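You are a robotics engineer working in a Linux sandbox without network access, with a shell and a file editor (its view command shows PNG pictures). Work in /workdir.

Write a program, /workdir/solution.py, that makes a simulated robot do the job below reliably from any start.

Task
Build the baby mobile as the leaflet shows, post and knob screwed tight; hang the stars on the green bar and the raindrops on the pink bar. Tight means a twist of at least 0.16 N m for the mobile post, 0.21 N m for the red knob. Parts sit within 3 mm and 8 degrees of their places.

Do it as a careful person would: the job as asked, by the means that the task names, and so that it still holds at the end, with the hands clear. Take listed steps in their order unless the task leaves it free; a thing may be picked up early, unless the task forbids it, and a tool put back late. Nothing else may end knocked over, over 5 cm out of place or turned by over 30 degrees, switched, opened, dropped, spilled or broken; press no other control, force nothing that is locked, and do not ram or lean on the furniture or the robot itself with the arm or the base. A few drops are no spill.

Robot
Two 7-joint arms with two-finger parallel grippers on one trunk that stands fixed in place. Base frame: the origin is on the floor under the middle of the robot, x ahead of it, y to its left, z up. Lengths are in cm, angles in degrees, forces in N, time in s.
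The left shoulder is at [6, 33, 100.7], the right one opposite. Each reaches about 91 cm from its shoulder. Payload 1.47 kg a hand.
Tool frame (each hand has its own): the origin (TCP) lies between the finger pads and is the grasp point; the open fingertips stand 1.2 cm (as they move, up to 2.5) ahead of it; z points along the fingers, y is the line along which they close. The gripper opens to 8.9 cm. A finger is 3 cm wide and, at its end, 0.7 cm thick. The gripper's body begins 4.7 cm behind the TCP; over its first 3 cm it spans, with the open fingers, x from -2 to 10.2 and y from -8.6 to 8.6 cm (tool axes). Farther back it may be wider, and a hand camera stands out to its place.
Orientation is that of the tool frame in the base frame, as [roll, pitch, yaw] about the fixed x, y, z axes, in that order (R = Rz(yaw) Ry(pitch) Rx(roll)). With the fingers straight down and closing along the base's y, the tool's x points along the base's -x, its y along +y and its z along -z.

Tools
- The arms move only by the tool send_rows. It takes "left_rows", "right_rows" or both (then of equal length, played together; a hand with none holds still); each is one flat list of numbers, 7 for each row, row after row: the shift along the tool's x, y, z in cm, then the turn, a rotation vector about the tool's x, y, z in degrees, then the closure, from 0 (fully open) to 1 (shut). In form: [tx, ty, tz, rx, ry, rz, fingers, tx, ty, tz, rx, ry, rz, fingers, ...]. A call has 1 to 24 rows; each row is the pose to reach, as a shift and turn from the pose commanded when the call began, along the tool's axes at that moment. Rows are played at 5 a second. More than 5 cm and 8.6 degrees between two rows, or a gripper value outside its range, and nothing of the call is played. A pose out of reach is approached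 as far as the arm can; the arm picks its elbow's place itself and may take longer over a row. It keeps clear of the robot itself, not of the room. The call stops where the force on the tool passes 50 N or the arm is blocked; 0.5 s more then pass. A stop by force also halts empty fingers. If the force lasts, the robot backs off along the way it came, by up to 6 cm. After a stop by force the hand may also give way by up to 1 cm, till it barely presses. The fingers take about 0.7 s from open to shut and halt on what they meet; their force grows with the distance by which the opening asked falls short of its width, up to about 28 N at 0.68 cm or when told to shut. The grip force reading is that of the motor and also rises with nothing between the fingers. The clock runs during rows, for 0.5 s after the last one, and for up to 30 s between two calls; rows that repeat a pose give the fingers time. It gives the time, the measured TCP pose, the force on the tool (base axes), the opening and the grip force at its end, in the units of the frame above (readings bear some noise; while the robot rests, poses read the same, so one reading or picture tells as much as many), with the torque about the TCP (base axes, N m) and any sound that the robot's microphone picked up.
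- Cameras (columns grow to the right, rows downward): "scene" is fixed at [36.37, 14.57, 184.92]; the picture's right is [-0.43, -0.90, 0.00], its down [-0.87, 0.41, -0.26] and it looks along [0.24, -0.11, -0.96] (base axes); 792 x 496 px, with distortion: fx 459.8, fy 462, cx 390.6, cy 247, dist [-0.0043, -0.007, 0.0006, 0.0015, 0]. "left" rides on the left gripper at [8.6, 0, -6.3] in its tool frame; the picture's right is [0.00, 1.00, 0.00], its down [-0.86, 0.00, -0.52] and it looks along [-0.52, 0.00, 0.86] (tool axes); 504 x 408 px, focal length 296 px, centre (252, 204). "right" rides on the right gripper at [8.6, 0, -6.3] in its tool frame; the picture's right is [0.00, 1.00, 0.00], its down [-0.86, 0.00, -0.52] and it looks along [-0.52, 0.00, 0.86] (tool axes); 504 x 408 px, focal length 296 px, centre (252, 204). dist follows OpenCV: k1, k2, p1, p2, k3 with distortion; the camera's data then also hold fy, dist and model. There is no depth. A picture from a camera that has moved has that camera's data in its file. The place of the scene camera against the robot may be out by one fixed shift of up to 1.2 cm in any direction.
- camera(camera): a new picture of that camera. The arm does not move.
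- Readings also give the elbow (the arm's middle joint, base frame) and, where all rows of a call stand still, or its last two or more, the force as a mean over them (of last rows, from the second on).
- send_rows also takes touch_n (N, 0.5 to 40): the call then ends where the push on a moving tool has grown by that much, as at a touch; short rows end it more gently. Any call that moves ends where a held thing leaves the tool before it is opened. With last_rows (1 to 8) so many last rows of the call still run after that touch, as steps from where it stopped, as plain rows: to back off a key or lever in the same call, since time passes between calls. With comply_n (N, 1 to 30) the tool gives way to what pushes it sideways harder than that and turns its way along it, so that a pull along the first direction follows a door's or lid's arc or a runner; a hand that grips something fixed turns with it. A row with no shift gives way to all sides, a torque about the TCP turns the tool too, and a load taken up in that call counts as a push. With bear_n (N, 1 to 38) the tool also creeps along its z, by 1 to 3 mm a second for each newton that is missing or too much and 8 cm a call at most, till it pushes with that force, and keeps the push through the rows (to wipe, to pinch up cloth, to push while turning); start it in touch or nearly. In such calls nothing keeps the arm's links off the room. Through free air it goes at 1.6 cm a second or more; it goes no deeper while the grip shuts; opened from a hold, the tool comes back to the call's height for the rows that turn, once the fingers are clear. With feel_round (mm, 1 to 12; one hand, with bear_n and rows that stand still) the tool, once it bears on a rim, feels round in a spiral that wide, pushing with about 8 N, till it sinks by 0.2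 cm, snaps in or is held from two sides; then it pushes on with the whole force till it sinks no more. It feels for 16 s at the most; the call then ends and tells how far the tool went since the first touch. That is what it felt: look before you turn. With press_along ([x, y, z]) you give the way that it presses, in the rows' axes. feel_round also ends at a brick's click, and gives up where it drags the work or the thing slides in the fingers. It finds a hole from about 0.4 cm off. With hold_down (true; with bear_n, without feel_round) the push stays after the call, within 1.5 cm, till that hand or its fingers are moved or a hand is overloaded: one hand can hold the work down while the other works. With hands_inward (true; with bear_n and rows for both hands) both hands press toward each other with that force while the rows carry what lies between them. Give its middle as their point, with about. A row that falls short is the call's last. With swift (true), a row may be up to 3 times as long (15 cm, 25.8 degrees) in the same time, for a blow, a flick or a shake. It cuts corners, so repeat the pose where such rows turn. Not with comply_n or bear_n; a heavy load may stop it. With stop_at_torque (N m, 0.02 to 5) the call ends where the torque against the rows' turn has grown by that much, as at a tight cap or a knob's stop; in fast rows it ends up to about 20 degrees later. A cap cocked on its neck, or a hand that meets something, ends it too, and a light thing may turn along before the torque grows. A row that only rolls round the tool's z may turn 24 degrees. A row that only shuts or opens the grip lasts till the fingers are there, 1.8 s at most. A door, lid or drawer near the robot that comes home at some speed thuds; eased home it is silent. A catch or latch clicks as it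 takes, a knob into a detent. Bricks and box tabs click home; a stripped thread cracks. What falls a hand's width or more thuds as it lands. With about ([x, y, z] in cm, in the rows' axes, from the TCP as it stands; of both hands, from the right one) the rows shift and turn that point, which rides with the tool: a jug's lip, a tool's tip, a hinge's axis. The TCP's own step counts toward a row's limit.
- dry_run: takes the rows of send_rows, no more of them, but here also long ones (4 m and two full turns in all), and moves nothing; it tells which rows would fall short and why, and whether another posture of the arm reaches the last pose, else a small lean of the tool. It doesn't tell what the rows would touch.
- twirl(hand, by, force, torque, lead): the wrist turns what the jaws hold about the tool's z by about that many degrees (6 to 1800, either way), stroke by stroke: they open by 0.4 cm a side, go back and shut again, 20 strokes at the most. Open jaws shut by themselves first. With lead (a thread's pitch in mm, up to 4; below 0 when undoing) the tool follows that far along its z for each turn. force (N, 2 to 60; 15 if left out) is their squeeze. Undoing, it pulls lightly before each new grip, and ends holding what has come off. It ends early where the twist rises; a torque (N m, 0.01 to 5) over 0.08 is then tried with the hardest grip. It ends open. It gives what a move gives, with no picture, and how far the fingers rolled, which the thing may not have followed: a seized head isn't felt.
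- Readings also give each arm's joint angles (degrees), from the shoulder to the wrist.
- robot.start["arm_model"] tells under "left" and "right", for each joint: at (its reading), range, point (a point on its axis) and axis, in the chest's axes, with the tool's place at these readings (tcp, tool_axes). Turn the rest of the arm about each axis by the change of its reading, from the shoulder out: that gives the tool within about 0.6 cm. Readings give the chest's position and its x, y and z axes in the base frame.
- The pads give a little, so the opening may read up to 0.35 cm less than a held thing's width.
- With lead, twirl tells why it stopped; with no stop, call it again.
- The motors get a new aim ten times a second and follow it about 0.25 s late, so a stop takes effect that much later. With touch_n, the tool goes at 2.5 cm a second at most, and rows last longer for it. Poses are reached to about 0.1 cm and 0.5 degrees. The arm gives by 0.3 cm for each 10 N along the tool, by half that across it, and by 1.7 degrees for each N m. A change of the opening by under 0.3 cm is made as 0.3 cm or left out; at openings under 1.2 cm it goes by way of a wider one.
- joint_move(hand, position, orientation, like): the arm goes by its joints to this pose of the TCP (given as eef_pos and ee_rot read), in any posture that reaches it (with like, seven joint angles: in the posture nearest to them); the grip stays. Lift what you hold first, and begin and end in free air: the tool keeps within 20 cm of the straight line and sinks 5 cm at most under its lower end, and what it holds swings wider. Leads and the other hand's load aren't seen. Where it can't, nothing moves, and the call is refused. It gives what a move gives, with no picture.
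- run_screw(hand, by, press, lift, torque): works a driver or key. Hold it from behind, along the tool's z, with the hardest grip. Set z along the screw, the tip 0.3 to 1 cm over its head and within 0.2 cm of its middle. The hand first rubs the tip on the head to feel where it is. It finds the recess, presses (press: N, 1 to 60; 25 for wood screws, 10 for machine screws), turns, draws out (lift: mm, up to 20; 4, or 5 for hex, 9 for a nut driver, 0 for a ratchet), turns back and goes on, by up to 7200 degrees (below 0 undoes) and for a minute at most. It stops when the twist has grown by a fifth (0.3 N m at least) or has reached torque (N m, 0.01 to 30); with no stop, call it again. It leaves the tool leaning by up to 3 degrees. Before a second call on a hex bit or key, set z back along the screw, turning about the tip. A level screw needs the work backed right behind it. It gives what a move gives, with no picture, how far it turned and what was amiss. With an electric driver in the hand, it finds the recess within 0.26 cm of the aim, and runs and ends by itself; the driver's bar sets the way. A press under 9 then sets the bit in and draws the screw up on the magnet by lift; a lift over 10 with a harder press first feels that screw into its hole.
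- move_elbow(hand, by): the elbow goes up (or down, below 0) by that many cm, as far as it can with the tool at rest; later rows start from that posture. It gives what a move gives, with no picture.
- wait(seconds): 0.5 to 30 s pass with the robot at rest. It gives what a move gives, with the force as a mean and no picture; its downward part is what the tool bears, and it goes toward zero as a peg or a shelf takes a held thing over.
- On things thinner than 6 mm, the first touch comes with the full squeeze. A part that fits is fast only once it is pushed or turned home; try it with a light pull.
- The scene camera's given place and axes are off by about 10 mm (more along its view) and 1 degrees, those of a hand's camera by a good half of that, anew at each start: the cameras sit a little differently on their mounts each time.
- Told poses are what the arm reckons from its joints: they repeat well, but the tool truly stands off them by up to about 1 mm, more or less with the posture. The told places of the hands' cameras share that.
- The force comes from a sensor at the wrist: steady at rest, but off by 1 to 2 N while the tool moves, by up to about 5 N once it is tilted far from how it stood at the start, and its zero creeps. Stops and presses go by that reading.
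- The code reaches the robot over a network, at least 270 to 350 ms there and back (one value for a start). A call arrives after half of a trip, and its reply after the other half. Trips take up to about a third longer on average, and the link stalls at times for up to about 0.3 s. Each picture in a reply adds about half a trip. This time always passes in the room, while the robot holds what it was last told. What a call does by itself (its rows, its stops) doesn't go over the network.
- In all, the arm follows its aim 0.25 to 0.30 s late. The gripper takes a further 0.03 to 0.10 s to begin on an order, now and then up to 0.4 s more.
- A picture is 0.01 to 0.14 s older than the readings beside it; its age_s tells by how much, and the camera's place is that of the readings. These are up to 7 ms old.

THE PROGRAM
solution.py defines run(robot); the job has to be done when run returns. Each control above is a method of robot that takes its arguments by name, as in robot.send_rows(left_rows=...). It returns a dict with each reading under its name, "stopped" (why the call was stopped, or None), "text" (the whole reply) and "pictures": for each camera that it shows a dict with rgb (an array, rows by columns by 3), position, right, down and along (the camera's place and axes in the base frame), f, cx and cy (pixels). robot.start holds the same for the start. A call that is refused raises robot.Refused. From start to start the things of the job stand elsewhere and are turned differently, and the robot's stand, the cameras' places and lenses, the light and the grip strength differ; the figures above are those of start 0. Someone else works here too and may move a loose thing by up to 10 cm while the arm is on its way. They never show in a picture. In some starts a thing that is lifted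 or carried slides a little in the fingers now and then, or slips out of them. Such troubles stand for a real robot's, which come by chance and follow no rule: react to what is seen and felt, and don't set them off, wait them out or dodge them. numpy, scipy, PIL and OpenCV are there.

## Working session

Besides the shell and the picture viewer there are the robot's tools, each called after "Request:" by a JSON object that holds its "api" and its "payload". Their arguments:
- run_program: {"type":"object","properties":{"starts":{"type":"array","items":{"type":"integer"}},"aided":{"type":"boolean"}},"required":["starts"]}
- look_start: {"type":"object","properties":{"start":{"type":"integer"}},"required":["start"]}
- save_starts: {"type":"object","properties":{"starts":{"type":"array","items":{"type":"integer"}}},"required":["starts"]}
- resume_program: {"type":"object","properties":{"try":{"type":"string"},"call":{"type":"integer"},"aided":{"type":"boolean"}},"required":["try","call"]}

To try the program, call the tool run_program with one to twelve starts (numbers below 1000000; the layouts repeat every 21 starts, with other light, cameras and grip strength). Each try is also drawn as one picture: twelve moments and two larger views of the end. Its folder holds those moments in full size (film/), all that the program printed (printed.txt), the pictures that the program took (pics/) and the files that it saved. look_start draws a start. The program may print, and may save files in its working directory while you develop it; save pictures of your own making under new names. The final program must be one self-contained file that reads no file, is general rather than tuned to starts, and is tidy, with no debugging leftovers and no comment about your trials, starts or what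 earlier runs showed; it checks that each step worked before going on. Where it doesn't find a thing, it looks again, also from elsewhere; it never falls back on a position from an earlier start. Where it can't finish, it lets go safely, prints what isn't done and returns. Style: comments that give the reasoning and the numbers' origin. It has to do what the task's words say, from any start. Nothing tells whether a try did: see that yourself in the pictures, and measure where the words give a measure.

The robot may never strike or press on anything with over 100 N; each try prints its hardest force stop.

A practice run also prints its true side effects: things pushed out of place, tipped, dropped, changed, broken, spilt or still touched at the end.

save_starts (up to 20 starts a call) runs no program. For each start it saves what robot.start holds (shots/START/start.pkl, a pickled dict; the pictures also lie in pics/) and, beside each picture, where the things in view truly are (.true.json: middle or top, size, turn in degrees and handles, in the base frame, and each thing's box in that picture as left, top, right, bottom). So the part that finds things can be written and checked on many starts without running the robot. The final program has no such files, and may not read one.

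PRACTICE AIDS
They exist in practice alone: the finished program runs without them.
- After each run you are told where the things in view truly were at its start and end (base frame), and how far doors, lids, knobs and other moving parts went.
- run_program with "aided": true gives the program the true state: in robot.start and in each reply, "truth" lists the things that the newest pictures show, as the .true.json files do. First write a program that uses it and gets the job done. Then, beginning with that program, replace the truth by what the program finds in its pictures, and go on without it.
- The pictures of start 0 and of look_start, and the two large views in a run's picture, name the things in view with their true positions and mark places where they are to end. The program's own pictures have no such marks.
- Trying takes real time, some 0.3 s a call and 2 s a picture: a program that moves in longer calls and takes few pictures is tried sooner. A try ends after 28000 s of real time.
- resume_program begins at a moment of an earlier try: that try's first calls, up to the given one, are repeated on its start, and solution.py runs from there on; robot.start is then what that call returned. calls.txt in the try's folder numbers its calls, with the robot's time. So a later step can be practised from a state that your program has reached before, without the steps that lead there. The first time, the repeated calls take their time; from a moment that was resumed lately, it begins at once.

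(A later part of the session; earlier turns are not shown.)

```bash
cd /workdir; cat m/3_arm.py
```

```text
# ---------------------------------------------------------------- arm kinematics

APART = 19  # the robot lets a wrist come about 18 cm near the other arm's column


class Chain:
    """One arm's joints, in degrees, from the model that the robot gives at the start."""

    def __init__(self, start, side):
        model = start['arm_model'][side]
        chest, tool = shift(start['chest position']), shift(model['tcp'])
        chest[:3, :3] = np.transpose(start['chest axes'])
        tool[:3, :3] = np.transpose(model['tool_axes'])
        self.tool = chest @ frame(tool[:3, 2], tool[:3, 0], place(tool))
        self.at, self.range = np.array(model['at']), np.array(model['range'])
        self.points = carry(chest, np.array(model['point']))
        self.axes = unit(np.array(model['axis']) @ chest[:3, :3].T)
        # With all joints at zero the arm stands straight up in the x-z plane.
        upright, points, axes = (part[0] for part in self.forward(np.zeros((1, 7))))
        self.shoulder = points[0]
        self.neighbour = carry(chest, np.array(model['point']) * (1, -1, 1))[0]  # the other shoulder
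        self.signs = np.sign(axes @ (Y + Z))
        links = np.diff(points[[0, 3, 4]], axis=0)
        self.lengths, self.slants = norm(links), np.arctan2(links[:, 0], links[:, 2])
        self.wrist_side, _, self.wrist_back = np.abs(place(upright) - points[4])

    def forward(self, joints):
        """Tool poses, joint points and joint axes for a stack of joint angles."""
        steps = turn(((joints - self.at)[..., None] * self.axes).reshape(-1, 3)).reshape(-1, 7, 4, 4)
        steps[..., :3, 3] = self.points - np.einsum('njab,jb->nja', steps[..., :3, :3], self.points)
        for j in range(1, 7):
            steps[:, j] = steps[:, j - 1] @ steps[:, j]
        points = np.einsum('njab,jb->nja', steps[..., :3, :3], self.points) + place(steps)
        return steps[:, 6] @ self.tool, points, np.einsum('njab,jb->nja', steps[..., :3, :3], self.axes)

    def solve(self, poses):
        """Elbow-up joint angles for a stack of tool poses, and their strain (inf: out of reach)."""
        up, down = self.branch(poses, 1), self.branch(poses, -1)
        better = down[1] < up[1]
        return np.where(better[:, None], down[0], up[0]), np.where(better, down[1], up[1])

    def branch(self, poses, bend):
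        """The wrist sits to the forearm's side of the tool's axis, so the two are found in turns."""
        along, (upper, fore) = poses[:, :3, 2], self.lengths
        back = place(poses) - self.wrist_back * along - self.shoulder
        forearm = unit(back) - 0.4 * Z
        for _ in range(6):
            side = -bend * unit(forearm - along * np.sum(forearm * along, 1, keepdims=True))
            wrist = back + self.wrist_side * side
            out, span = unit(wrist * (X + Y)), norm(wrist)
            elbow = np.arccos(np.clip((span ** 2 - upper ** 2 - fore ** 2) / (2 * upper * fore), -1, 1))
            lean = (np.arctan2(norm(wrist[:, :2]), wrist[:, 2])
                    - np.arctan2(fore * np.sin(elbow), upper + fore * np.cos(elbow)))
            dip = (lean + elbow - self.slants[1])[:, None]
            before, forearm = forearm, out * np.sin(dip) + Z * np.cos(dip)
        hinge = np.cross(along, side)

        def roll(a, b, axis):
            return np.arctan2(np.sum(np.cross(a, b) * axis, 1), np.sum(a * b, 1))

        joints = np.degrees(np.column_stack([
            np.arctan2(out[:, 1], out[:, 0]), lean - self.slants[0], 0 * lean,
            elbow + self.slants[0] - self.slants[1], roll(np.cross(Z, out), hinge, forearm),
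            roll(forearm, along, hinge), roll(-side, poses[:, :3, 0], along)])) * self.signs
        room = np.minimum(joints - self.range[:, 0], self.range[:, 1] - joints).min(1)
        elbow, wrist_turn, wrist_bend = np.degrees(elbow), np.abs(joints[:, 4]), np.abs(joints[:, 5])
        apart = level_distance(wrist + self.shoulder, self.neighbour) - APART
        reached = ((elbow > 12) & (room > 12) & (wrist_turn < 135) & (apart > 3)
                   & (norm(forearm - before) < 0.02))
        # A straight elbow or wrist leaves the arm no way to make small corrections.
        strain = (2 * ramp(elbow, 40, 10) ** 2 + ramp(room, 40, 10) + ramp(wrist_bend, 35, 10)
                  + (wrist_turn / 110) ** 2 + (joints[:, 6] / 220) ** 2 + 0.5 * (bend < 0)
                  + ramp(apart, 12, 3))
        return joints, np.where(reached, strain, np.inf)

    def follow(self, poses, joints):
        """The joint angles by which the robot will track these rows, or None if it cannot.

        Like its controller, this takes the least joint motion from each row to the next.
        """
        path = []
        for pose in poses:
            before = joints
            for _ in range(8):
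                now, points, axes = (part[0] for part in self.forward(joints[None]))
                error = np.r_[(place(pose) - place(now)) / 30,
                              np.radians(rotation_vector(pose @ inverse(now)))]
                if norm(error) < 2e-3:
                    break
                jacobian = np.vstack([np.cross(axes, place(now) - points).T / 30, axes.T])
                joints = joints + np.degrees(
                    jacobian.T @ np.linalg.solve(jacobian @ jacobian.T + 1e-3 * np.eye(6), error))
            room = np.minimum(joints - self.range[:, 0], self.range[:, 1] - joints).min()
            if norm(error) > 4e-3 or room < 2 or np.abs(joints - before).max() > 25:
                return None
            path.append(joints)

    def links(self, joints):
        """Balls along the forearm and wrist, for a stack of joint angles."""
        points = self.forward(joints)[1]
        share = np.linspace(0, 1, 5)[:, None]
        return points[:, 3, None] * (1 - share) + points[:, 4, None] * share, np.full(5, 6.0)


def straight(start, goal, step=3.0, step_angle=7.0):
    """Rows along a straight line, with no more than these steps between them."""
    offset, vector = place(goal) - place(start), rotation_vector(goal @ inverse(start))
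    count = int(max(norm(offset) / step, norm(vector) / step_angle)) + 1
    share = np.arange(1, count + 1)[:, None] / count
    poses = turn(share * vector) @ start
    poses[:, :3, 3] = place(start) + share * offset
    return poses


class Room:
    """What must not be touched: the table's plane and the skins of the given bodies."""

    FAR = 4.0  # larger gaps are all as good

    def __init__(self, bodies):
        points = [carry(b.pose, b.shape.skin) for b in bodies] + [np.zeros((1, 3))]
        self.tree = cKDTree(np.vstack(points))

    def gap(self, centres, radii, table=True):
        """For each set of balls, its least distance from anything."""
        distance = self.tree.query(centres, distance_upper_bound=np.max(radii) + self.FAR)[0]
        if table:
            distance = np.minimum(distance, centres[..., 2] - TABLE)
        return np.minimum((distance - radii).min(-1), self.FAR)

    def hand_gap(self, poses, gap, table=True):
        balls = hand_balls(gap)
        return self.gap(carry(poses, balls[:, :3]), balls[:, 3], table)

    def body_gap(self, poses, shape, table=True):
        return self.gap(carry(poses, shape.skin[thin(shape.skin, 0.9)]), 0, table)


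# ---------------------------------------------------------------- moving an arm

SPARE = 1.3  # how much wider than a part the fingers open


class Arm:
    """Moves one arm and keeps its latest readings."""

    def __init__(self, robot, side):
        self.robot, self.side = robot, side
        self.chain = Chain(robot.start, side)
        self.outward = np.sign(self.chain.shoulder[1])
        self.closure, self.held, self.parked = 0.0, None, False
        self.gripped = self.first_seen = None  # the held part's pose at first: as aimed, as fitted
        self.missed = []  # poses that it did not get to
        self.random = np.random.default_rng(0)
        self.read(robot.start)
        self.camera = Camera(robot.start['pictures'][side], self.pose)

    def read(self, reply):
        def reading(name):
            return np.array(reply[f'{self.side}_{name}'], float)

        self.pose = shift(reading('eef_pos'))
        self.pose[:3, :3] = Rotation.from_euler('xyz', reading('ee_rot'), degrees=True).as_matrix()
        self.joints, self.gap = reading('joint angles'), float(reading('finger_gap'))
        self.force, self.torque = reading('contact_force'), reading('torque')

    def rest(self):
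        self.read(self.robot.wait(seconds=0.5))

    def look(self):
        """A View from the hand, taken at rest so that picture and reading agree."""
        self.rest()
        picture = self.robot.camera(camera=self.side)['pictures'][self.side]
        fingers = [Body('finger', shape, shift((0, side * self.gap / 2, fingertip(self.gap))), self)
                   for shape, side in zip(FINGERS, (-1, 1))]
        return View(picture, self.camera, self.pose, fingers)

    def send(self, poses, **options):
        """Plays the poses as rows; tells why it stopped, if it did.

        Rows count from the measured pose, so each call also makes up for the last one's error.
        """
        for first in range(0, len(poses), 24):
            if first and not alike(self.pose, poses[first], 5, 8.6):  # the most that a row may step
                return 'it fell short'
            steps = inverse(self.pose) @ np.array(poses[first:first + 24])
            rows = np.c_[place(steps), rotation_vector(steps), np.full(len(steps), self.closure)]
            reply = self.robot.send_rows(**{self.side + '_rows': rows.ravel().tolist()}, **options)
            self.read(reply)
            if self.held and self.gap < 0.3:
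                lost = self.unload()
                lost.sure = False
                raise Trouble(f'the {lost.name} slipped out of the fingers')
            if reply['stopped']:
                return reply['stopped']
        return None

    def play(self, poses):
        self.parked = False
        stopped = self.send(poses)
        if stopped or norm(place(self.pose) - place(poses[-1])) > 1.0:
            self.missed.append(poses[-1])
            raise Trouble(f'the {self.side} arm did not arrive: {stopped or "out of reach"}')

    def line(self, goal, step=3.0, step_angle=7.0):
        self.play(straight(self.pose, goal, step, step_angle))

    def settle(self, goal):
        """Goes to a near pose as exactly as the readings can tell."""
        for _ in range(3):
            self.line(goal, 1.5, 5)
            if alike(goal, self.pose, 0.035, 0.16):
                break

    def feel(self, goal, step=0.2, force=3.0):
        """Goes slowly toward the goal; True if it touched something on the way."""
        return bool(self.send(straight(self.pose, goal, step, 2), touch_n=force))

    def approach(self, goal):
        """Brings the empty fingers to a part, ready to stop should they meet something."""
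        if not self.feel(goal, 0.4, 5):
            self.settle(goal)
        elif norm(place(goal) - place(self.pose)) > 0.4:
            self.missed.append(goal)
            raise Trouble(f'the {self.side} fingers met something')

    def fingers(self, gap):
        closure = float(np.clip(1 - gap / OPEN, 0, 1))
        if abs(closure - self.closure) > 0.01:
            self.closure = closure
            self.send([self.pose])

    def grip(self, width):
        """Shuts the fingers; True if they stop at that width. The pads give by up to 0.35 cm."""
        self.fingers(0)
        return -0.5 < self.gap - width < 0.3

    def let_go(self, back):
        """Opens a little and draws the fingers back along their length."""
        if self.closure == 1:
            self.fingers(self.gap + SPARE)
        self.line(self.pose @ shift(-back * Z), 1.5)

    def unload(self):
        """Books the held body as lying where it is now."""
        body, self.held = self.held, None
        body.pose, body.holder = self.pose @ body.pose, None
        return body

    def upright(self, point, roll):
        """The tool pointing down at the point, rolled clockwise from the middle of the last joint."""
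        pose = frame(-Z, point - self.chain.shoulder, point)
        return pose @ turn((roll + self.outward * self.chain.solve(pose[None])[0][0, 6]) * Z)

    def roll_to(self, goal, angle):
        """Rolls the empty hand by that angle about its own axis, and ends at the goal."""
        self.play(goal @ turns(Z, np.linspace(-angle, 0, int(abs(angle) / 20) + 2)))
        self.settle(goal)

    def leeway(self, room, poses):
        """The least distance of the hand and its load from anything, for each pose."""
        gaps = room.hand_gap(poses, self.gap)
        return np.minimum(gaps, room.body_gap(poses @ self.held.pose, self.held.shape)) if self.held else gaps

    def clearance(self, room, poses, joints):
        """The same, with the forearm and the robot's own columns taken into account."""
        links, radii = self.chain.links(joints)
        # The arm's own column stands under its shoulder; the hand is about 12 cm in radius.
        return np.min([self.leeway(room, poses), room.gap(links, radii),
                       level_distance(links, self.chain.neighbour).min(1) - APART,
                       level_distance(place(poses), self.chain.shoulder) - 22], 0)

    def rows_along(self, corners):
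        """Evenly spaced rows, and their joint angles, along a polyline of joint angles."""
        joints = np.vstack([np.linspace(a, b, int(np.abs(b - a).max() / 2) + 2)
                            for a, b in zip(corners, corners[1:])])
        poses = self.chain.forward(joints)[0]
        steps = inverse(poses[:-1]) @ poses[1:]
        size = np.maximum(norm(place(steps)) / (3.0 if self.held else 4.0),
                          norm(rotation_vector(steps)) / 7.5)
        length = np.r_[0, np.cumsum(size)]
        marks = np.linspace(0, length[-1], int(length[-1]) + 2)
        joints = np.column_stack([np.interp(marks, length, column) for column in joints.T])
        return self.chain.forward(joints)[0], joints

    def doorways(self, pose, joints, count):
        """Joint angles at the pose or, ever more often, at a pose 10 cm back from it or over it."""
        ways = (Z, -pose[:3, 2], unit((self.chain.shoulder - place(pose)) * (X + Y)))
        paths = (self.chain.follow(straight(pose, shift(10 * way) @ pose), joints) for way in ways)
        ends = np.array([joints] + [path[-1] for path in paths if path is not None])
        far = self.random.random(count) < np.linspace(-0.2, 2, count)
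        return ends[far * self.random.integers(len(ends), size=count), None]

    def detours(self, goal, end, hazard, count=600):
        """Polylines of joint angles to the goal, over random corners; the cheapest first.

        hazard(points) is the price of carrying the load over those points.
        """
        first, last = self.doorways(self.pose, self.joints, count), self.doorways(goal, end, count)
        share = self.random.choice((0, 0.15, 0.35), (count, 2, 1)) * [[1], [-1]] + [[0], [1]]
        detour = self.random.normal((0, -14, 0, 6, 0, 0, 0), (14, 14, 0, 18, 0, 10, 0), (count, 2, 7))
        detour[..., 5] -= detour[..., 1] + detour[..., 3]  # the wrist keeps the tool's pitch
        detour *= (2.5 * np.linspace(0, 1, count) ** 1.3)[:, None, None]
        middle = np.clip(first + share * (last - first) + detour, *(self.chain.range + (8, -8)).T)
        corners = np.concatenate([0 * first + self.joints, first, middle, last, 0 * last + end], 1)
        halves = corners.repeat(2, 1)
        halves = (halves[:, 1:] + halves[:, :-1]) / 2
        points = place(self.chain.forward(halves.reshape(-1, 7))[0]).reshape(count, -1, 3)
        price = norm(np.diff(points, axis=1)).sum(1) + 0.1 * norm(np.diff(corners, axis=1)).sum(1)
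        if self.held:
            price += hazard(points).sum(1)
        return corners[np.argsort(price)]

    def route(self, goal, room, hazard):
        """Rows to the goal that keep clear of the room, or None."""
        (end,), (strain,) = self.chain.solve(goal[None])
        if strain == np.inf:
            return None
        at_ends = self.clearance(room, np.array([self.pose, goal]), np.array([self.joints, end]))
        for margin in (2.5, 1.8, 1.2, 1.2):  # the arm cuts corners by about 1 cm
            for way in self.detours(goal, end, hazard):
                poses, joints = self.rows_along(way)
                poses[-1] = goal
                gone = np.r_[0, np.cumsum(norm(np.diff(place(poses), axis=0)))]
                need = np.minimum(margin, np.minimum(at_ends[0] + gone / 8,
                                                     at_ends[1] + (gone[-1] - gone) / 8) - 0.25)
                if (self.clearance(room, poses, joints) < need).any():
                    continue
                between = np.vstack([straight(a, b, 1.0) for a, b in zip(poses, poses[1:])])
                if self.leeway(room, between).min() < min(0.8, at_ends.min() - 0.25):
                    continue  # a thin peg fits between two rows
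                joints = self.chain.follow(poses, self.joints)
                if joints is not None and room.gap(*self.chain.links(joints)).min() > 0.5:
                    return poses[1:]
        return None

    def strain(self, poses):
        """The price of each pose for this arm; poses like one that it has missed cost more."""
        strain = self.chain.solve(poses)[1]
        for missed in self.missed:
            parallel = norm((poses - missed)[:, :3, :3]).max(1) < 0.4
            strain += 3 * (parallel & (norm(place(poses) - place(missed)) < 12))
        return strain

    def park(self):
        """Also takes the elbow-up posture that all plans assume; rows slowly drift away from it."""
        joints = self.chain.solve(self.parking[None])[0][0]
        if np.abs(joints - self.joints).max() > 8:
            angles = Rotation.from_matrix(self.parking[:3, :3]).as_euler('xyz', degrees=True)
            self.read(self.robot.joint_move(hand=self.side, position=place(self.parking).tolist(),
                                            orientation=angles.tolist(), like=joints.tolist()))
        self.parked = True

    @property
    def parking(self):
        """Beside the work, high over the table, the camera facing away from the robot."""
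        return frame(-Z, X + 0.8 * self.outward * Y, self.chain.shoulder + (27, 23 * self.outward, 3))
```

```bash
cd /workdir; cat m/4_bench.py
```

```text
# ---------------------------------------------------------------- knowing where things are

SPOTS = grid(115, 0.6)[in_work_area(grid(115, 0.6))] + TABLE * Z
CLOSE = 0.55  # the share of an outline that has to lie on edges for a fit to be believed


class Bench:
    """The two arms, and what is known about the things on the table."""

    def __init__(self, robot):
        self.robot = robot
        self.arms = [Arm(robot, 'left'), Arm(robot, 'right')]
        self.scene_camera = Camera(robot.start['pictures']['scene'])
        self.leaflet, self.mobile = Body('leaflet', LEAFLET), Body('foot', FOOT)
        self.post, self.drum, self.knob = Body('post', POST), Body('drum', DRUM), Body('knob', KNOB)
        self.green, self.pink = Body('green bar', GREEN), Body('pink bar', PINK)
        # Large things come first, so that small ones are not sought in their colours.
        self.bodies = [self.leaflet, self.mobile, self.green, self.pink, self.post,
                       Body('star', STAR), Body('star', STAR), Body('raindrop', RAINDROP),
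                       Body('raindrop', RAINDROP), self.knob, self.drum]
        self.table = None
        self.hung = {}  # ornament: seat

    def others(self, *bodies):
        return [b for b in self.bodies if b.pose is not None and not b.holder and b not in bodies]

    def hiding(self, body):
        """All that may hide the body from a hand's camera."""
        return self.others(body) + [a.held for a in self.arms if a.held and a.held is not body]

    def free_seats(self, shape):
        return [seat for seat in PLACES[shape] if not any(np.allclose(seat, s) for s in self.hung.values())]

    def off_table(self, points):
        """How far points are outside the part of the table that is known to be there."""
        return (points[..., :2] @ self.table[:, :2].T + self.table[:, 2]).max(-1)

    def hazard(self, points):
        """A price for having a part over these points: what falls off the table is lost for good."""
        return np.maximum(self.off_table(points) + 8, 0)

    def nearest_arm(self, point):
        return min(self.arms, key=lambda arm: level_distance(arm.chain.shoulder, point))

    # ------------------------------------------------------------ going places

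    def go(self, arm, goal):
        """Moves an arm clear of everything, once the other one is out of its way."""
        for other in self.arms:
            if other is not arm:
                self.park(other)
        self.travel(arm, goal)

    def travel(self, arm, goal):
        rows = arm.route(goal, Room(self.others()), self.hazard)
        if rows is None:
            arm.missed.append(goal)
            raise Trouble(f'the {arm.side} arm has no free way')
        arm.play(rows)
        if abs(arm.joints[2]) > 25:  # the elbow has swung out on the way
            arm.read(self.robot.move_elbow(hand=arm.side, by=15))

    def park(self, arm):
        if not arm.parked:
            self.travel(arm, arm.parking)
            arm.park()

    # ------------------------------------------------------------ looking

    def scene(self):
        return View(self.robot.camera(camera='scene')['pictures']['scene'], self.scene_camera)

    def sought(self, body, views, others, near=None, reach=15):
        """The best Fit of the body near a point or anywhere, or None."""
        spots = SPOTS if near is None else SPOTS[level_distance(SPOTS, near) < reach]
        if body is not self.mobile:
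            if self.mobile.pose is not None:  # it may have fallen on the foot
                spots = spots + np.outer(level_distance(spots, place(self.mobile.pose)) < 6.5, 2.4 * Z)
            return locate(body, views, others, spots)
        foot = locate(Body('foot', FOOT), views, others, spots)
        if body.shape is FOOT:
            return foot
        # The bars may hide the foot, so the mobile is also tried where it stood.
        return max((self.turned(shift(place(each.pose) - place(body.pose)) @ body.pose, views, others)
                    for each in [body] + ([foot.body] if foot else [])), key=lambda each: each.worth)

    def turned(self, pose, views, others):
        """The best Fit of the mobile at this place, whichever way its bars point by now."""
        yaws = [0] if self.green in self.bodies else range(-90, 90, 15)
        fits = [fit([self.mobile.at(each)], [STANDING], views, others, (2, 1, 0.5, 0.15))[0]
                for each in pose @ turns(Z, yaws)]
        # Where the bars do not show, all headings fit alike, and the given one is kept.
        return max(zip(fits, yaws), key=lambda each: each[0].worth * (1 if each[1] else 1.1))[0]

    def believe(self, body, result, sure=True):
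        """Takes over a fitted pose: for sure if the edges support it, else only as a hint."""
        if result is None or sure and result.support < CLOSE:
            return False
        body.pose, body.sure = result.body.pose, sure
        if body is self.mobile:
            body.pose = frame(Z, body.pose[:3, 0], place(body.pose) * (X + Y) + TABLE * Z)
        return True

    def survey(self):
        """Finds everything, and learns how the three cameras really sit."""
        for arm in self.arms:
            arm.park()
            arm.fingers(OPEN)
        scene = self.scene()
        for body in self.bodies:
            self.believe(body, self.sought(body, [scene], self.others(body)), sure=False)
        views = [view for arm in self.arms for view in self.calibrate(arm)]
        for body in self.bodies[1:]:
            near = None if body.pose is None else body.middle
            nearest = views if near is None else sorted(
                views, key=lambda view: level_distance(place(view.tool), near))[:4]
            seen = [b for b in self.others(body) if b.sure or b is self.leaflet]
            self.believe(body, self.sought(body, nearest, seen, near, 7))
        seen = [body for body in self.bodies if body.sure]
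        if len(seen) < 5:
            raise Trouble('too few parts are in sight')
        fit(seen, [FIXED] * len(seen), [scene], (), (4, 3, 2, 1.2, 0.6, 0.3), self.scene_camera)
        if not any(self.believe(self.leaflet, self.sought(self.leaflet, each, seen), sure=False)
                   for each in ([scene], views)):
            raise Trouble('the leaflet is not in sight')
        base = carry(self.leaflet.pose, np.array([(x, y, 0) for x in (-19, 19) for y in (2, 17)]))
        self.table = table_sides(scene, np.vstack([base, *(body.middle for body in seen)]))

    def find_rest(self):
        """Seeks afresh what the hands have not seen yet; its first sighting may have been wrong."""
        rest = [body for body in self.bodies[1:] if not body.sure]
        for body in rest:
            body.pose = None
        for body in rest:
            self.find(body)

    def calibrate(self, arm):
        """Four views from one spot, a quarter roll apart.

        The camera's error turns with the hand while the parts stay put, so the fit can tell the
        two apart. The fingers, whose place is known, tie the camera to the tool.
        """
        middles = np.array([b.middle for b in self.others(self.leaflet)] + [65 * X])
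        out = middles[np.argsort(level_distance(middles, arm.chain.shoulder))[:5]].mean(0)
        out = (out - arm.chain.shoulder) * (X + Y)
        spot = arm.chain.shoulder * (X + Y) + unit(out) * min(norm(out), 56) + (TABLE + 24) * Z
        self.go(arm, arm.upright(spot, -135))
        views = [arm.look()]
        for _ in range(3):
            arm.roll_to(arm.pose @ turn(90 * Z), 90)
            views.append(arm.look())
        fingers, bare = views[0].fingers, [view.without_fingers() for view in views]
        fit(fingers, [FIXED] * 2, bare, (), (1.6, 1.2, 0.6, 0.3, 0.15), arm.camera)
        seen = []
        for body in self.others(self.leaflet):
            result = self.sought(body, views, seen + [b for b in self.others() if b is self.leaflet],
                                 body.middle, 7)
            seen += [result.body] if result else []
        slacks = [LEANING if body.shape is POST else LYING for body in seen]
        fit(seen + fingers, slacks + [FIXED] * 2, bare, camera=arm.camera)
        return views

    def refresh(self, view, *apart):
        """Checks that the things in view are where they were; someone may have moved one."""
        for body in self.others(*apart):
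            if not view.inside(view.project(body.middle[None]))[0]:
                continue
            result, = fit([body], [LEVEL], [view], self.hiding(body), (0.6, 0.3, 0.15))
            if result.support > CLOSE or result.bad < 40 or body is self.leaflet:
                continue
            if not self.believe(body, self.sought(body, [view], self.hiding(body), body.middle)):
                self.believe(body, self.sought(body, [self.scene()], self.others(body), body.middle),
                             sure=False)

    def sight(self, body, views):
        """Measures a loose body in close views; it is sought round its place if it is not there."""
        result = way_up(refit(body, views, self.hiding(body)), body.pose, views, self.hiding(body))
        if result.support < 0.8:  # it may even have moved between the views
            again = self.sought(body, views[-1:], self.hiding(body), body.middle)
            if again and again.support > result.support + 0.1:
                result = again
        if not self.believe(body, result):
            body.sure = False
            raise Trouble(f'the {body.name} is not where it was')

    def inspect(self, point):
        """Views of the point from two sides, by the nearer hand unless its load is in the way."""
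        first, second = sorted(self.arms, key=lambda arm: (bool(arm.held), arm is not self.nearest_arm(point)))
        return self.look_at(first, point) or self.look_at(second, point)

    def look_at(self, arm, point):
        out = unit((point - arm.chain.shoulder) * (X + Y))
        ways = np.vstack([frame(out * np.sin(tilt) - Z * np.cos(tilt), out) @ turns(Z, range(0, 360, 30))
                          for tilt in np.radians((0, 20, 40))])
        rays = carry(ways @ arm.camera.told, np.outer((28, 36, 48), Z))
        poses = (shift(point - rays) @ ways[:, None]).reshape(-1, 4, 4)
        lines = point - place(poses @ arm.camera.told)
        # While the place of the post or of the mobile is in doubt, the hand stays above their height.
        lowest = TABLE + (12 if self.post.sure and self.mobile.sure else 31)
        free = (Room(self.others()).hand_gap(poses, arm.gap) > 3) & (place(poses)[:, 2] > lowest)
        prices = np.where(free, arm.strain(poses) + norm(lines) / 15, np.inf)
        views = []
        for _ in range(2):
            best = prices.argmin()
            if prices[best] < np.inf:
                self.go(arm, poses[best])
                views.append(arm.look())
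                prices += 3 * ramp(angle_between(lines, lines[best]), 45, 0)
        return views

    def find(self, body):
        """Looks from the scene camera, where the body was last, then all over the table."""
        for arm in self.arms:
            self.park(arm)
        hint = self.sought(body, [self.scene()], self.others(body))
        points = [b.middle for b in (hint and hint.body, body) if b and b.pose is not None]
        self.believe(body, hint, sure=False)
        points += [spot for spot in grid(100, 25) + TABLE * Z if self.off_table(spot) < 12]
        for point in points:
            views = self.inspect(point * (X + Y) + (TABLE + (body is self.mobile) * body.shape.centre[2]) * Z)
            results = [self.sought(body, views, self.hiding(body))] if views else []
            if views and body is not self.mobile and level_distance(point, place(self.mobile.pose)) < 25:
                results += self.perched(body, views)
            # Chance matches with other things' edges are worth about 1.5, true ones 4 and more.
            results = [result for result in results if result and result.worth > 2.5]
            if self.believe(body, max(results, key=lambda result: result.worth, default=None)):
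                return
        raise Trouble(f'the {body.name} is nowhere to be seen')

    def perched(self, body, views):
        """Fits of the body on the mobile, where it may have landed on or over its place."""
        yaws = range(-90, 90, 15) if body in (self.green, self.pink) else [0]
        return [fit([body.at(self.mobile.pose @ shift(height * Z) @ seat @ yaw)], [LEANING], views,
                    self.others(body))[0]
                for seat in self.free_seats(body.shape) for height in (0, 1.2) for yaw in turns(Z, yaws)]
```

```bash
cd /workdir; cat m/5_handle.py
```

```text
# ---------------------------------------------------------------- taking and putting down

BACK = 5.0      # the straight way of the empty hand to and from a part
LIFT = 5.0 * Z  # the straight way of a part from and to the table
NEAR = 61.0     # within this distance of its shoulder a hand works upright over the mobile
FLOOR = 0.24    # the least height of the fingers over the table

# A place for a part in the mobile's frame, the way to it from free air, and its price.
Goal = namedtuple('Goal', 'seat entry price')
# What a part is fetched for: by which arms, to which goals, and a choice of the holds that suit.
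Errand = namedtuple('Errand', 'arms goals suitable', defaults=((), lambda holds: holds))


def usable(arm, room, pose, entry, holds, enough=np.inf):
    """The holds that work for a part at this pose, with what they cost there.

    The hand has to fit round the part, come and go along its own axis, and take the part along
    the entry. The cheapest holds are checked first, until there are enough.
    """
    tools = pose @ holds.poses
    prices = np.full(holds.count, np.inf)
    for width in np.unique(holds.widths):
        balls = np.vstack([hand_balls(width), hand_balls(width + SPARE)])
        same = np.flatnonzero(holds.widths == width)
        lowest = (tools[same, 2, :3] @ balls[:, :3].T - balls[:, 3]).min(1) + tools[same, 2, 3]
        prices[same[lowest > TABLE + FLOOR]] = 0
    prices[tools[:, 2, 2] > 0.42] = np.inf  # the wrist would hang down to the table
    for stations in (tools, tools @ shift(-BACK * Z), shift(entry) @ tools):
        left = prices < np.inf
        prices[left] = np.maximum(prices[left], arm.strain(stations[left]) if left.any() else 0)
    # Fingers that point upward, or a camera below them, lose the table as a plain background.
    holds = holds.dearer(prices + 2 * ramp(tools[:, 2, 0], -0.2, -0.8) + 4 * ramp(tools[:, 2, 2], 0, 1))
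    prices = np.full(holds.count, np.inf)
    for first in range(0, holds.count, 200):
        batch = holds.where(slice(first, first + 200))
        tools = pose @ batch.poses
        gaps = np.min([room.gap(*arm.chain.links(arm.chain.solve(each)[0])) - spare for each, spare
                       in ((tools, 1.5), (tools @ shift(-BACK * Z), 0.5), (shift(entry) @ tools, 0.5))], 0)
        for width in np.unique(batch.widths):
            same = batch.widths == width
            for share in (0, 0.5, 1):
                empty, loaded = tools[same] @ shift(-share * BACK * Z), shift(share * entry) @ tools[same]
                gaps[same] = np.min([gaps[same], room.hand_gap(empty, width + SPARE, False),
                                     room.hand_gap(loaded, width, False)], 0)
        prices[first:first + 200] = np.where(gaps > 0.35, 2.5 * ramp(gaps, 2, 0.35) ** 2, np.inf)
        if np.isfinite(prices).sum() >= enough:
            break
    return holds.dearer(prices)


def on_axis(holds):
    """The holds from above whose TCP is on the part's axis, as nearly as a real grip gets."""
    return holds.where((holds.poses[:, 2, 2] < -0.99) & (norm(place(holds.poses)[:, :2]) < 0.55))


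def by_end(holds):
    """The holds near a bar's +x end that come from its underside, slanting toward its middle."""
    along = holds.poses[:, :3, 2]
    tips = place(holds.poses) + fingertip(2.4) * along
    return holds.where((tips[:, 0] > 6.9) & (along[:, 0] < -0.45) & (along[:, 2] > 0.45))


def on_end(pose, angle=68):
    """A lying bar's pose with its +x end raised by that angle, about the bead at its other end."""
    return pose @ swing(np.eye(4), -13.1 * X, -angle * Y)


def laying_arc(pose, hold):
    """The tool's way from a bar that stands on its end, till the bar lies and the tool is upright."""
    start = on_end(pose) @ hold
    upright = unit(np.cross(Z, start[:3, 2])) * angle_between(start[:3, 2], -Z)
    pads = [place(on_end(pose, angle) @ shift((8.3, 0, -0.3))) for angle in range(68, 3, -4)]
    return np.array([shift(point - pads[0]) @ swing(start, pads[0], min(k / 13, 1) * upright)
                     for k, point in enumerate(pads)])


def cheapest(options):
    """The option whose last item, a Holds, has the lowest price; None if all are empty."""
    return min((option for option in options if option[-1].count),
               key=lambda option: option[-1].prices[0], default=None)


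class Handling(Bench):
    """Gets parts into a hand in the way that their next step needs."""

    def builder(self):
        """The arm that stacks and screws: the one on the side where those parts lie."""
        parts = [b.middle for b in (self.post, self.drum, self.green, self.pink, self.knob)]
        return self.nearest_arm(np.mean(parts, 0))

    def user(self, part):
        return self.nearest_arm(part.middle) if part.shape in (STAR, RAINDROP) else self.builder

    def way_out(self, body):
        """How a loose part leaves its place: up, or off the peg that it hangs on."""
        if body.pose[2, 3] < TABLE + 15:
            return LIFT * (body is not self.mobile)
        if body.shape in (STAR, RAINDROP):
            return 4 * unit((place(body.pose) - place(self.mobile.pose)) * (X + Y))
        return (TABLE + 28 - body.pose[2, 3]) * Z

    def ways_to_take(self, arm, body, room, holds):
        """Those of the holds that work where the body lies; if it is in a hand, the one it has."""
        if not body.holder:
            return usable(arm, room, body.pose, self.way_out(body), holds)
        own = Holds(inverse(body.pose)[None], np.array([arm.gap]), np.zeros(1))
        return own.where(np.array([body.holder is arm]))

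    def plan(self, body, errand, room, base=None):
        """The cheapest (arm, goal, holds) that gets the body to a goal in one go, or None.

        base: the frame that the goals are given in, if it is not the mobile as it stands.
        """
        pose, suitable, options = self.mobile.pose if base is None else base, errand.suitable, []
        for arm in errand.arms:
            holds = suitable(self.ways_to_take(arm, body, room, suitable(holds_of(body.shape))))
            options += [(arm, goal, usable(arm, room, pose @ goal.seat, pose[:3, :3] @ goal.entry,
                                           holds.dearer(goal.price), 60)) for goal in errand.goals]
        return cheapest(options)

    def fetch(self, body, errand):
        """Gets the body into a hand that can take it to a goal; returns that arm and goal."""
        for _ in range(12):
            if not body.holder and not body.sure:
                self.find(body)
            firm = not body.holder or body.sure and self.check_grip(body.holder, body.holder.look())
            plan = firm and self.plan(body, errand, Room(self.others(body)))
            if not plan:
                self.move_aside(body, errand)
            elif body.holder:
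                return plan[:2]
            else:
                self.take(plan[0], body, plan[2])
        raise Trouble(f'there is no way to hold the {body.name}')

    def take(self, arm, body, wanted):
        """Looks from afar and from near, grips the body by one of the holds, and lifts it."""
        holds, views = wanted, []
        for back in (14, BACK, BACK, BACK, BACK):
            station = body.pose @ holds.poses[:1] @ shift(-back * Z)
            if back > BACK and (arm.strain(station) > 3 or Room(self.others()).hand_gap(station, OPEN) < 2):
                continue
            arm.fingers(holds.widths[0] + SPARE)
            self.go(arm, station[0])
            views = views[-1:] + [arm.look()]
            self.sight(body, views)
            self.refresh(views[-1], body)
            holds = self.ways_to_take(arm, body, Room(self.others(body)), wanted)
            if not holds.count:
                raise Trouble(f'the {body.name} cannot be taken as planned')
            steps = inverse(arm.pose) @ body.pose @ holds.poses @ shift(-BACK * Z)
            astray = norm(place(steps)) / 1.5 + norm(rotation_vector(steps)) / 12
            best = (holds.prices + 0.3 * astray).argmin()
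            holds = holds.where([best])
            if astray[best] < 1.5:
                break
        else:
            raise Trouble(f'the {body.name} does not stay put')
        grasp, width, way_out = body.pose @ holds.poses[0], holds.widths[0], self.way_out(body)
        arm.fingers(width + SPARE)
        arm.line(grasp @ shift(-(BACK - 1) * Z))
        arm.approach(grasp)
        if not arm.grip(width):
            body.sure = False
            arm.missed.append(grasp)
            raise Trouble(f'the fingers did not get the {body.name}')
        # The pads centre the part and square it up; along them it stays where it lay.
        short = inverse(arm.pose) @ grasp
        body.pose = shift(place(short) * (X + Z)) @ turn(rotation_vector(short) * Y) @ inverse(holds.poses[0])
        body.holder, arm.held = arm, body
        result, = fit([body], [GRIPPED], [arm.look()], self.others())
        arm.first_seen = result.body.pose if result.support > CLOSE else body.pose
        arm.gripped = body.pose = body.pose if alike(body.pose, arm.first_seen, 0.4, 4) else arm.first_seen
        arm.line(shift(way_out) @ arm.pose, 1.5)

    def check_grip(self, arm, view):
        """Measures how the part sits between the pads, since it may have slid or swung.

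        One view from so near is off by up to 2 mm, but always alike: only the change since the
        first view of this grip counts.
        """
        body, others = arm.held, self.others()
        result, = fit([body.at(arm.first_seen)], [GRIPPED], [view], others)
        for steps, doubt in ((range(-1, 2), 0.8), (range(-4, 5), 0.65)):
            if result.support < doubt:
                swings = [0] if body.shape is KNOB else steps  # a near ball does not show its swing
                poses = [shift((x, 0, z)) @ swing(body.pose, 2 * Z, 18 * k * Y)
                         for x, z, k in itertools.product(steps, (0, 1), swings)]
                if body.shape in (STAR, RAINDROP):  # the ring can also roll between the pads
                    poses += [*body.pose @ turns(Z, range(-36, 37, 6))]
                best = max((fit([body.at(pose)], [GRIPPED], [view], others)[0] for pose in poses),
                           key=lambda each: each.worth)
                result = best if best.worth > 1.2 * result.worth else result
        if not self.believe(body, result):
            return False
        # A shift along the line of sight hardly shows, and the fit wanders by 5 mm that way.
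        sight, change = unit(place(body.pose) - place(view.camera.told)), place(body.pose - arm.first_seen)
        still = alike(shift(-0.85 * sight * (sight @ change)) @ body.pose, arm.first_seen, 0.14, 2.6)
        body.pose = arm.gripped if still else body.pose @ inverse(arm.first_seen) @ arm.gripped
        return True

    def release(self, arm):
        """Lets go and backs off; returns a view of what was let go."""
        arm.unload()
        arm.let_go(BACK)
        return arm.look()

    def free_places(self, body, user, room, site):
        """(price, pose) of places on the table that suit the user's arm, cheapest first."""
        here = carry(body.holder.pose, body.middle[None])[0] if body.holder else body.middle
        spots = grid(100, 2.5) + TABLE * Z
        spots = spots[self.off_table(spots) < -3]
        prices = (0.3 * np.maximum(np.abs(level_distance(spots, user.chain.shoulder) - 52) - 7, 0)
                  + 0.02 * level_distance(spots, here)
                  + 4 * ramp(level_distance(spots, site), 26, 10)    # the hand needs room there
                  + 2 * ramp(self.off_table(spots), -10, -3))         # it may be nudged, or roll
        spots, prices = spots[prices < prices.min() + 8], prices[prices < prices.min() + 8]
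        core, found = 0.6 * body.shape.corners + 0.4 * body.shape.centre, []
        for number, rest in enumerate(body.shape.rests):
            for yaw in turns(Z, range(0, 360, 30)):
                poses = shift(spots) @ yaw @ rest
                gaps = room.body_gap(poses, body.shape, False)
                total = prices + 4 * number + 3 * ramp(gaps, 4, 1.5)
                good = np.flatnonzero((gaps > 1.5) & (self.off_table(carry(poses, core)).max(1) < -1))
                good = good[np.argsort(total[good])]
                good = good[np.sort(thin(spots[good], 7))[:8]]
                found += zip(total[good], poses[good])
        return sorted(found, key=lambda each: each[0])

    def ways_to_put(self, body, ways, room, places, over=0):
        """(arm, pose, holds) for the first 30 places that one of the ways reaches, cheapest first."""
        options = (cheapest((arm, twin, usable(arm, room, shift(over * Z) @ twin, LIFT, holds.dearer(price), 60))
                            for arm, holds in ways.items() for twin in body.shape.rolled(pose))
                   for price, pose in places)
        return sorted(itertools.islice(filter(None, options), 30), key=lambda option: option[2].prices[0])

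    def move_aside(self, body, errand, coming=()):
        """Puts the body where the errand can be done from, or else at least somewhere better.

        coming: bodies that stand for room that will be needed later; the last is the mobile.
        """
        room, later = Room(self.others(body)), Room([*self.others(body), *coming])
        ways = {arm: self.ways_to_take(arm, body, room, holds_of(body.shape)) for arm in self.arms}
        if not any(holds.count for holds in ways.values()):
            return self.free(body)
        site = place((self.mobile, *coming)[-1].pose)
        user = min(errand.arms, key=lambda arm: level_distance(arm.chain.shoulder, site))
        places = self.free_places(body, user, later, site)
        options = self.ways_to_put(body, ways, room, places)
        if body.holder and not options:
            # Anywhere will do; if the part has slid, the fingertips may meet the table before it.
            anywhere = self.free_places(body, body.holder, later, site)
            options = (self.ways_to_put(body, ways, room, anywhere)
                       or self.ways_to_put(body, ways, room, anywhere, 1.2))
        if not options:
            if body.holder:
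                raise Trouble(f'there is no place for the {body.name}')
            return self.free(body)

        def serves(pose, errand=errand, base=None):
            there = Body(body.name, body.shape, pose)
            return self.plan(there, errand, later, base) if errand.goals else self.handy(there, errand.arms, later)

        choice = next((option for option in options if serves(option[1])), None)
        if not choice:  # it takes two moves, and the first has to lead on to a place that serves
            good = itertools.islice(filter(serves, (pose for _, pose in places[:48:5])), 4)
            onward = Errand(self.arms, [Goal(pose, LIFT, 0) for pose in good])
            choice = next((option for option in options if serves(option[1], onward, np.eye(4))), options[0])
        arm, pose, holds = choice
        if not body.holder:
            self.take(arm, body, holds)
        self.set_down(arm, pose)

    def handy(self, body, arms, room):
        """Whether one of the arms can take the body without much strain."""
        holds = holds_of(body.shape)
        return any((usable(arm, room, body.pose, LIFT, holds, 1).prices < 6).any() for arm in arms)

    def set_down(self, arm, pose):
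        body = arm.held
        self.go(arm, shift(LIFT) @ pose @ inverse(body.pose))
        view = arm.look()
        self.check_grip(arm, view)
        self.refresh(view)
        if Room(self.others()).body_gap(pose[None], body.shape, False) < 0.7:
            raise Trouble(f'the place for the {body.name} is taken')
        goal = pose @ inverse(body.pose)
        if not (arm.feel(shift(1.0 * Z) @ goal, 0.4, 6) or arm.feel(shift(-2.5 * Z) @ goal, 0.12)):
            raise Trouble(f'the {body.name} did not meet the table')
        view = self.release(arm)
        body.pose = pose
        self.sight(body, [view])

    def turn_over(self, bar):
        """Rights a bar that lies upside down, which no grip on the table can do by itself.

        Held by one end, it is stood on its other end, a little past upright. Then the hand comes
        down in an arc, and the bar swings between the pads till it lies on its proper side.
        """
        arm, room, goals = self.builder, Room(self.others(bar)), []
        usual = frame(Z - X, -Z, (10, 0, -2))  # a hold at 45 degrees, the camera away from the table
        for price, pose in self.free_places(bar, arm, room, place(self.mobile.pose)):
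            arc = laying_arc(pose, usual)
            if pose[2, 2] > 0.9 and room.hand_gap(arc, 2.4 + SPARE, False).min() > 1:
                goals.append(Goal(inverse(self.mobile.pose) @ on_end(pose), LIFT, price + arm.strain(arc).max()))
        goals = sorted((goal for goal in goals if goal.price < np.inf), key=lambda goal: goal.price)[:12]
        if not goals:
            raise Trouble(f'there is no room to turn the {bar.name} over')
        pose = on_end(self.mobile.pose @ self.fetch(bar, Errand([arm], goals, by_end))[1].seat, -68)
        arc = laying_arc(pose, inverse(bar.pose))
        self.go(arm, shift(LIFT) @ arc[0])
        arm.feel(shift(-Z) @ arc[0], 0.3)
        if not arm.send(arc[1:], touch_n=20):
            arm.feel(shift(-2.5 * Z) @ arc[-1], 0.15, 6)
        view = self.release(arm)
        bar.pose = pose
        self.sight(bar, [view])

    def free(self, body):
        """Helps a part that no hand can take: by a push, or by taking a neighbour away."""
        room, shoulder = Room(self.others(body)), self.nearest_arm(body.middle).chain.shoulder
        offsets = []
        for offset in carry(turns(Z, range(0, 360, 20)), np.outer((2.5, 5), X)).reshape(-1, 3):
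            poses = shift(np.linspace(0 * offset, offset, 6)) @ body.pose
            gaps = np.minimum(room.body_gap(poses, body.shape, False), 2.5)  # room for a finger
            there = body.at(poses[-1])
            before, after = (max(level_distance(b.middle, shoulder), NEAR) for b in (body, there))
            if (gaps.min() > min(gaps[0], 1) - 0.2
                    and self.off_table(there.middle) < max(self.off_table(body.middle), -2)):
                gain = before - after + gaps[-1] - gaps[0] + 6 * self.handy(there, self.arms, room)
                offsets += [(gain, offset)] if gain > 1.5 else []
        for _, offset in sorted(offsets, key=lambda each: -each[0]):
            ways = [way for arm in self.arms for way in self.ways_to_push(arm, body, offset, room)]
            if ways:
                return self.push(body, *min(ways, key=lambda way: way[0])[1:])
        own = Room([body])
        near = [b for b in self.others(body, self.leaflet, self.mobile)
                if own.body_gap(b.pose[None], b.shape, False)[0] < Room.FAR
                and self.handy(b, self.arms, Room(self.others(b)))]
        if not near:
            raise Trouble(f'the {body.name} is out of reach')
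        neighbour = min(near, key=lambda b: level_distance(b.middle, shoulder))
        lane = shift(np.outer((0, 5, 10), unit((shoulder - body.middle) * (X + Y)))) @ body.pose
        return self.clear_away(neighbour, [body.at(pose) for pose in lane], self.mobile.pose)

    def ways_to_push(self, arm, body, offset, room):
        """(price, arm, start, end) for the shut fingers to push the body by that offset."""
        own, tips, way = Room([body]), hand_balls(0), unit(offset)
        out, across = unit((body.middle - arm.chain.shoulder) * (X + Y)), np.cross(Z, way)
        breadth = np.ptp(carry(body.pose, body.shape.skin) @ across)
        leans = [toward(heading(out) + aside) * np.tan(np.radians(tilt))
                 for tilt in (20, 32, 43) for aside in (0, -45, 45)]
        for share, lean, roll in itertools.product(
                (0, -0.3, 0.3) if breadth > 12 else (0,), [0, *leans], range(0, 360, 90)):
            tool = frame(lean - Z, way) @ turn(roll * Z)
            height = TABLE + 0.4 - (carry(tool, tips[:, :3])[:, 2] - tips[:, 3]).min()
            aim = (body.middle + share * breadth * across - fingertip(0) * tool[:3, 2]) * (X + Y) + height * Z
            poses = shift(aim - np.outer(np.arange(body.shape.radius + 6, 0, -0.4), way)) @ tool
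            free = np.minimum.accumulate(own.hand_gap(poses, 0, False)) > 1.0
            if free[0] and not free[-1]:
                start = poses[free.sum() - 1]
                path = shift([LIFT, *np.linspace(0 * way, offset + way, 5)]) @ start
                # Fingers that slant back over the part tend to wedge on top of it.
                price = arm.strain(path).max() + 2 * abs(share) + 3 * ramp(np.sum(lean * way), -0.35, -0.9)
                if price < np.inf and min(room.hand_gap(path, 0, False).min(),
                                          room.gap(*arm.chain.links(arm.chain.solve(path)[0])).min() - 1) > 0.5:
                    yield price, arm, start, path[-1]

    def push(self, body, arm, start, end):
        arm.fingers(0)
        self.go(arm, shift(LIFT) @ start)
        was = body.middle
        self.sight(body, [arm.look()])
        if level_distance(was, body.middle) < 0.7:
            arm.approach(start)
            arm.feel(end, 0.2, 8)
            way = place(arm.pose) - place(start)
            body.pose, body.sure = shift(0.8 * way * (X + Y)) @ body.pose, False
            arm.line(shift(-0.8 * unit(way)) @ arm.pose)
            arm.line(shift(LIFT) @ arm.pose)

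    def clear_away(self, part, lane, site):
        """Takes a part out of a lane of bodies, and away from the mobile that will stand at the site."""
        if not part.sure:
            self.find(part)
        self.move_aside(part, Errand([self.user(part)]), [*lane, Body('mobile', ENVELOPE, site)])
```

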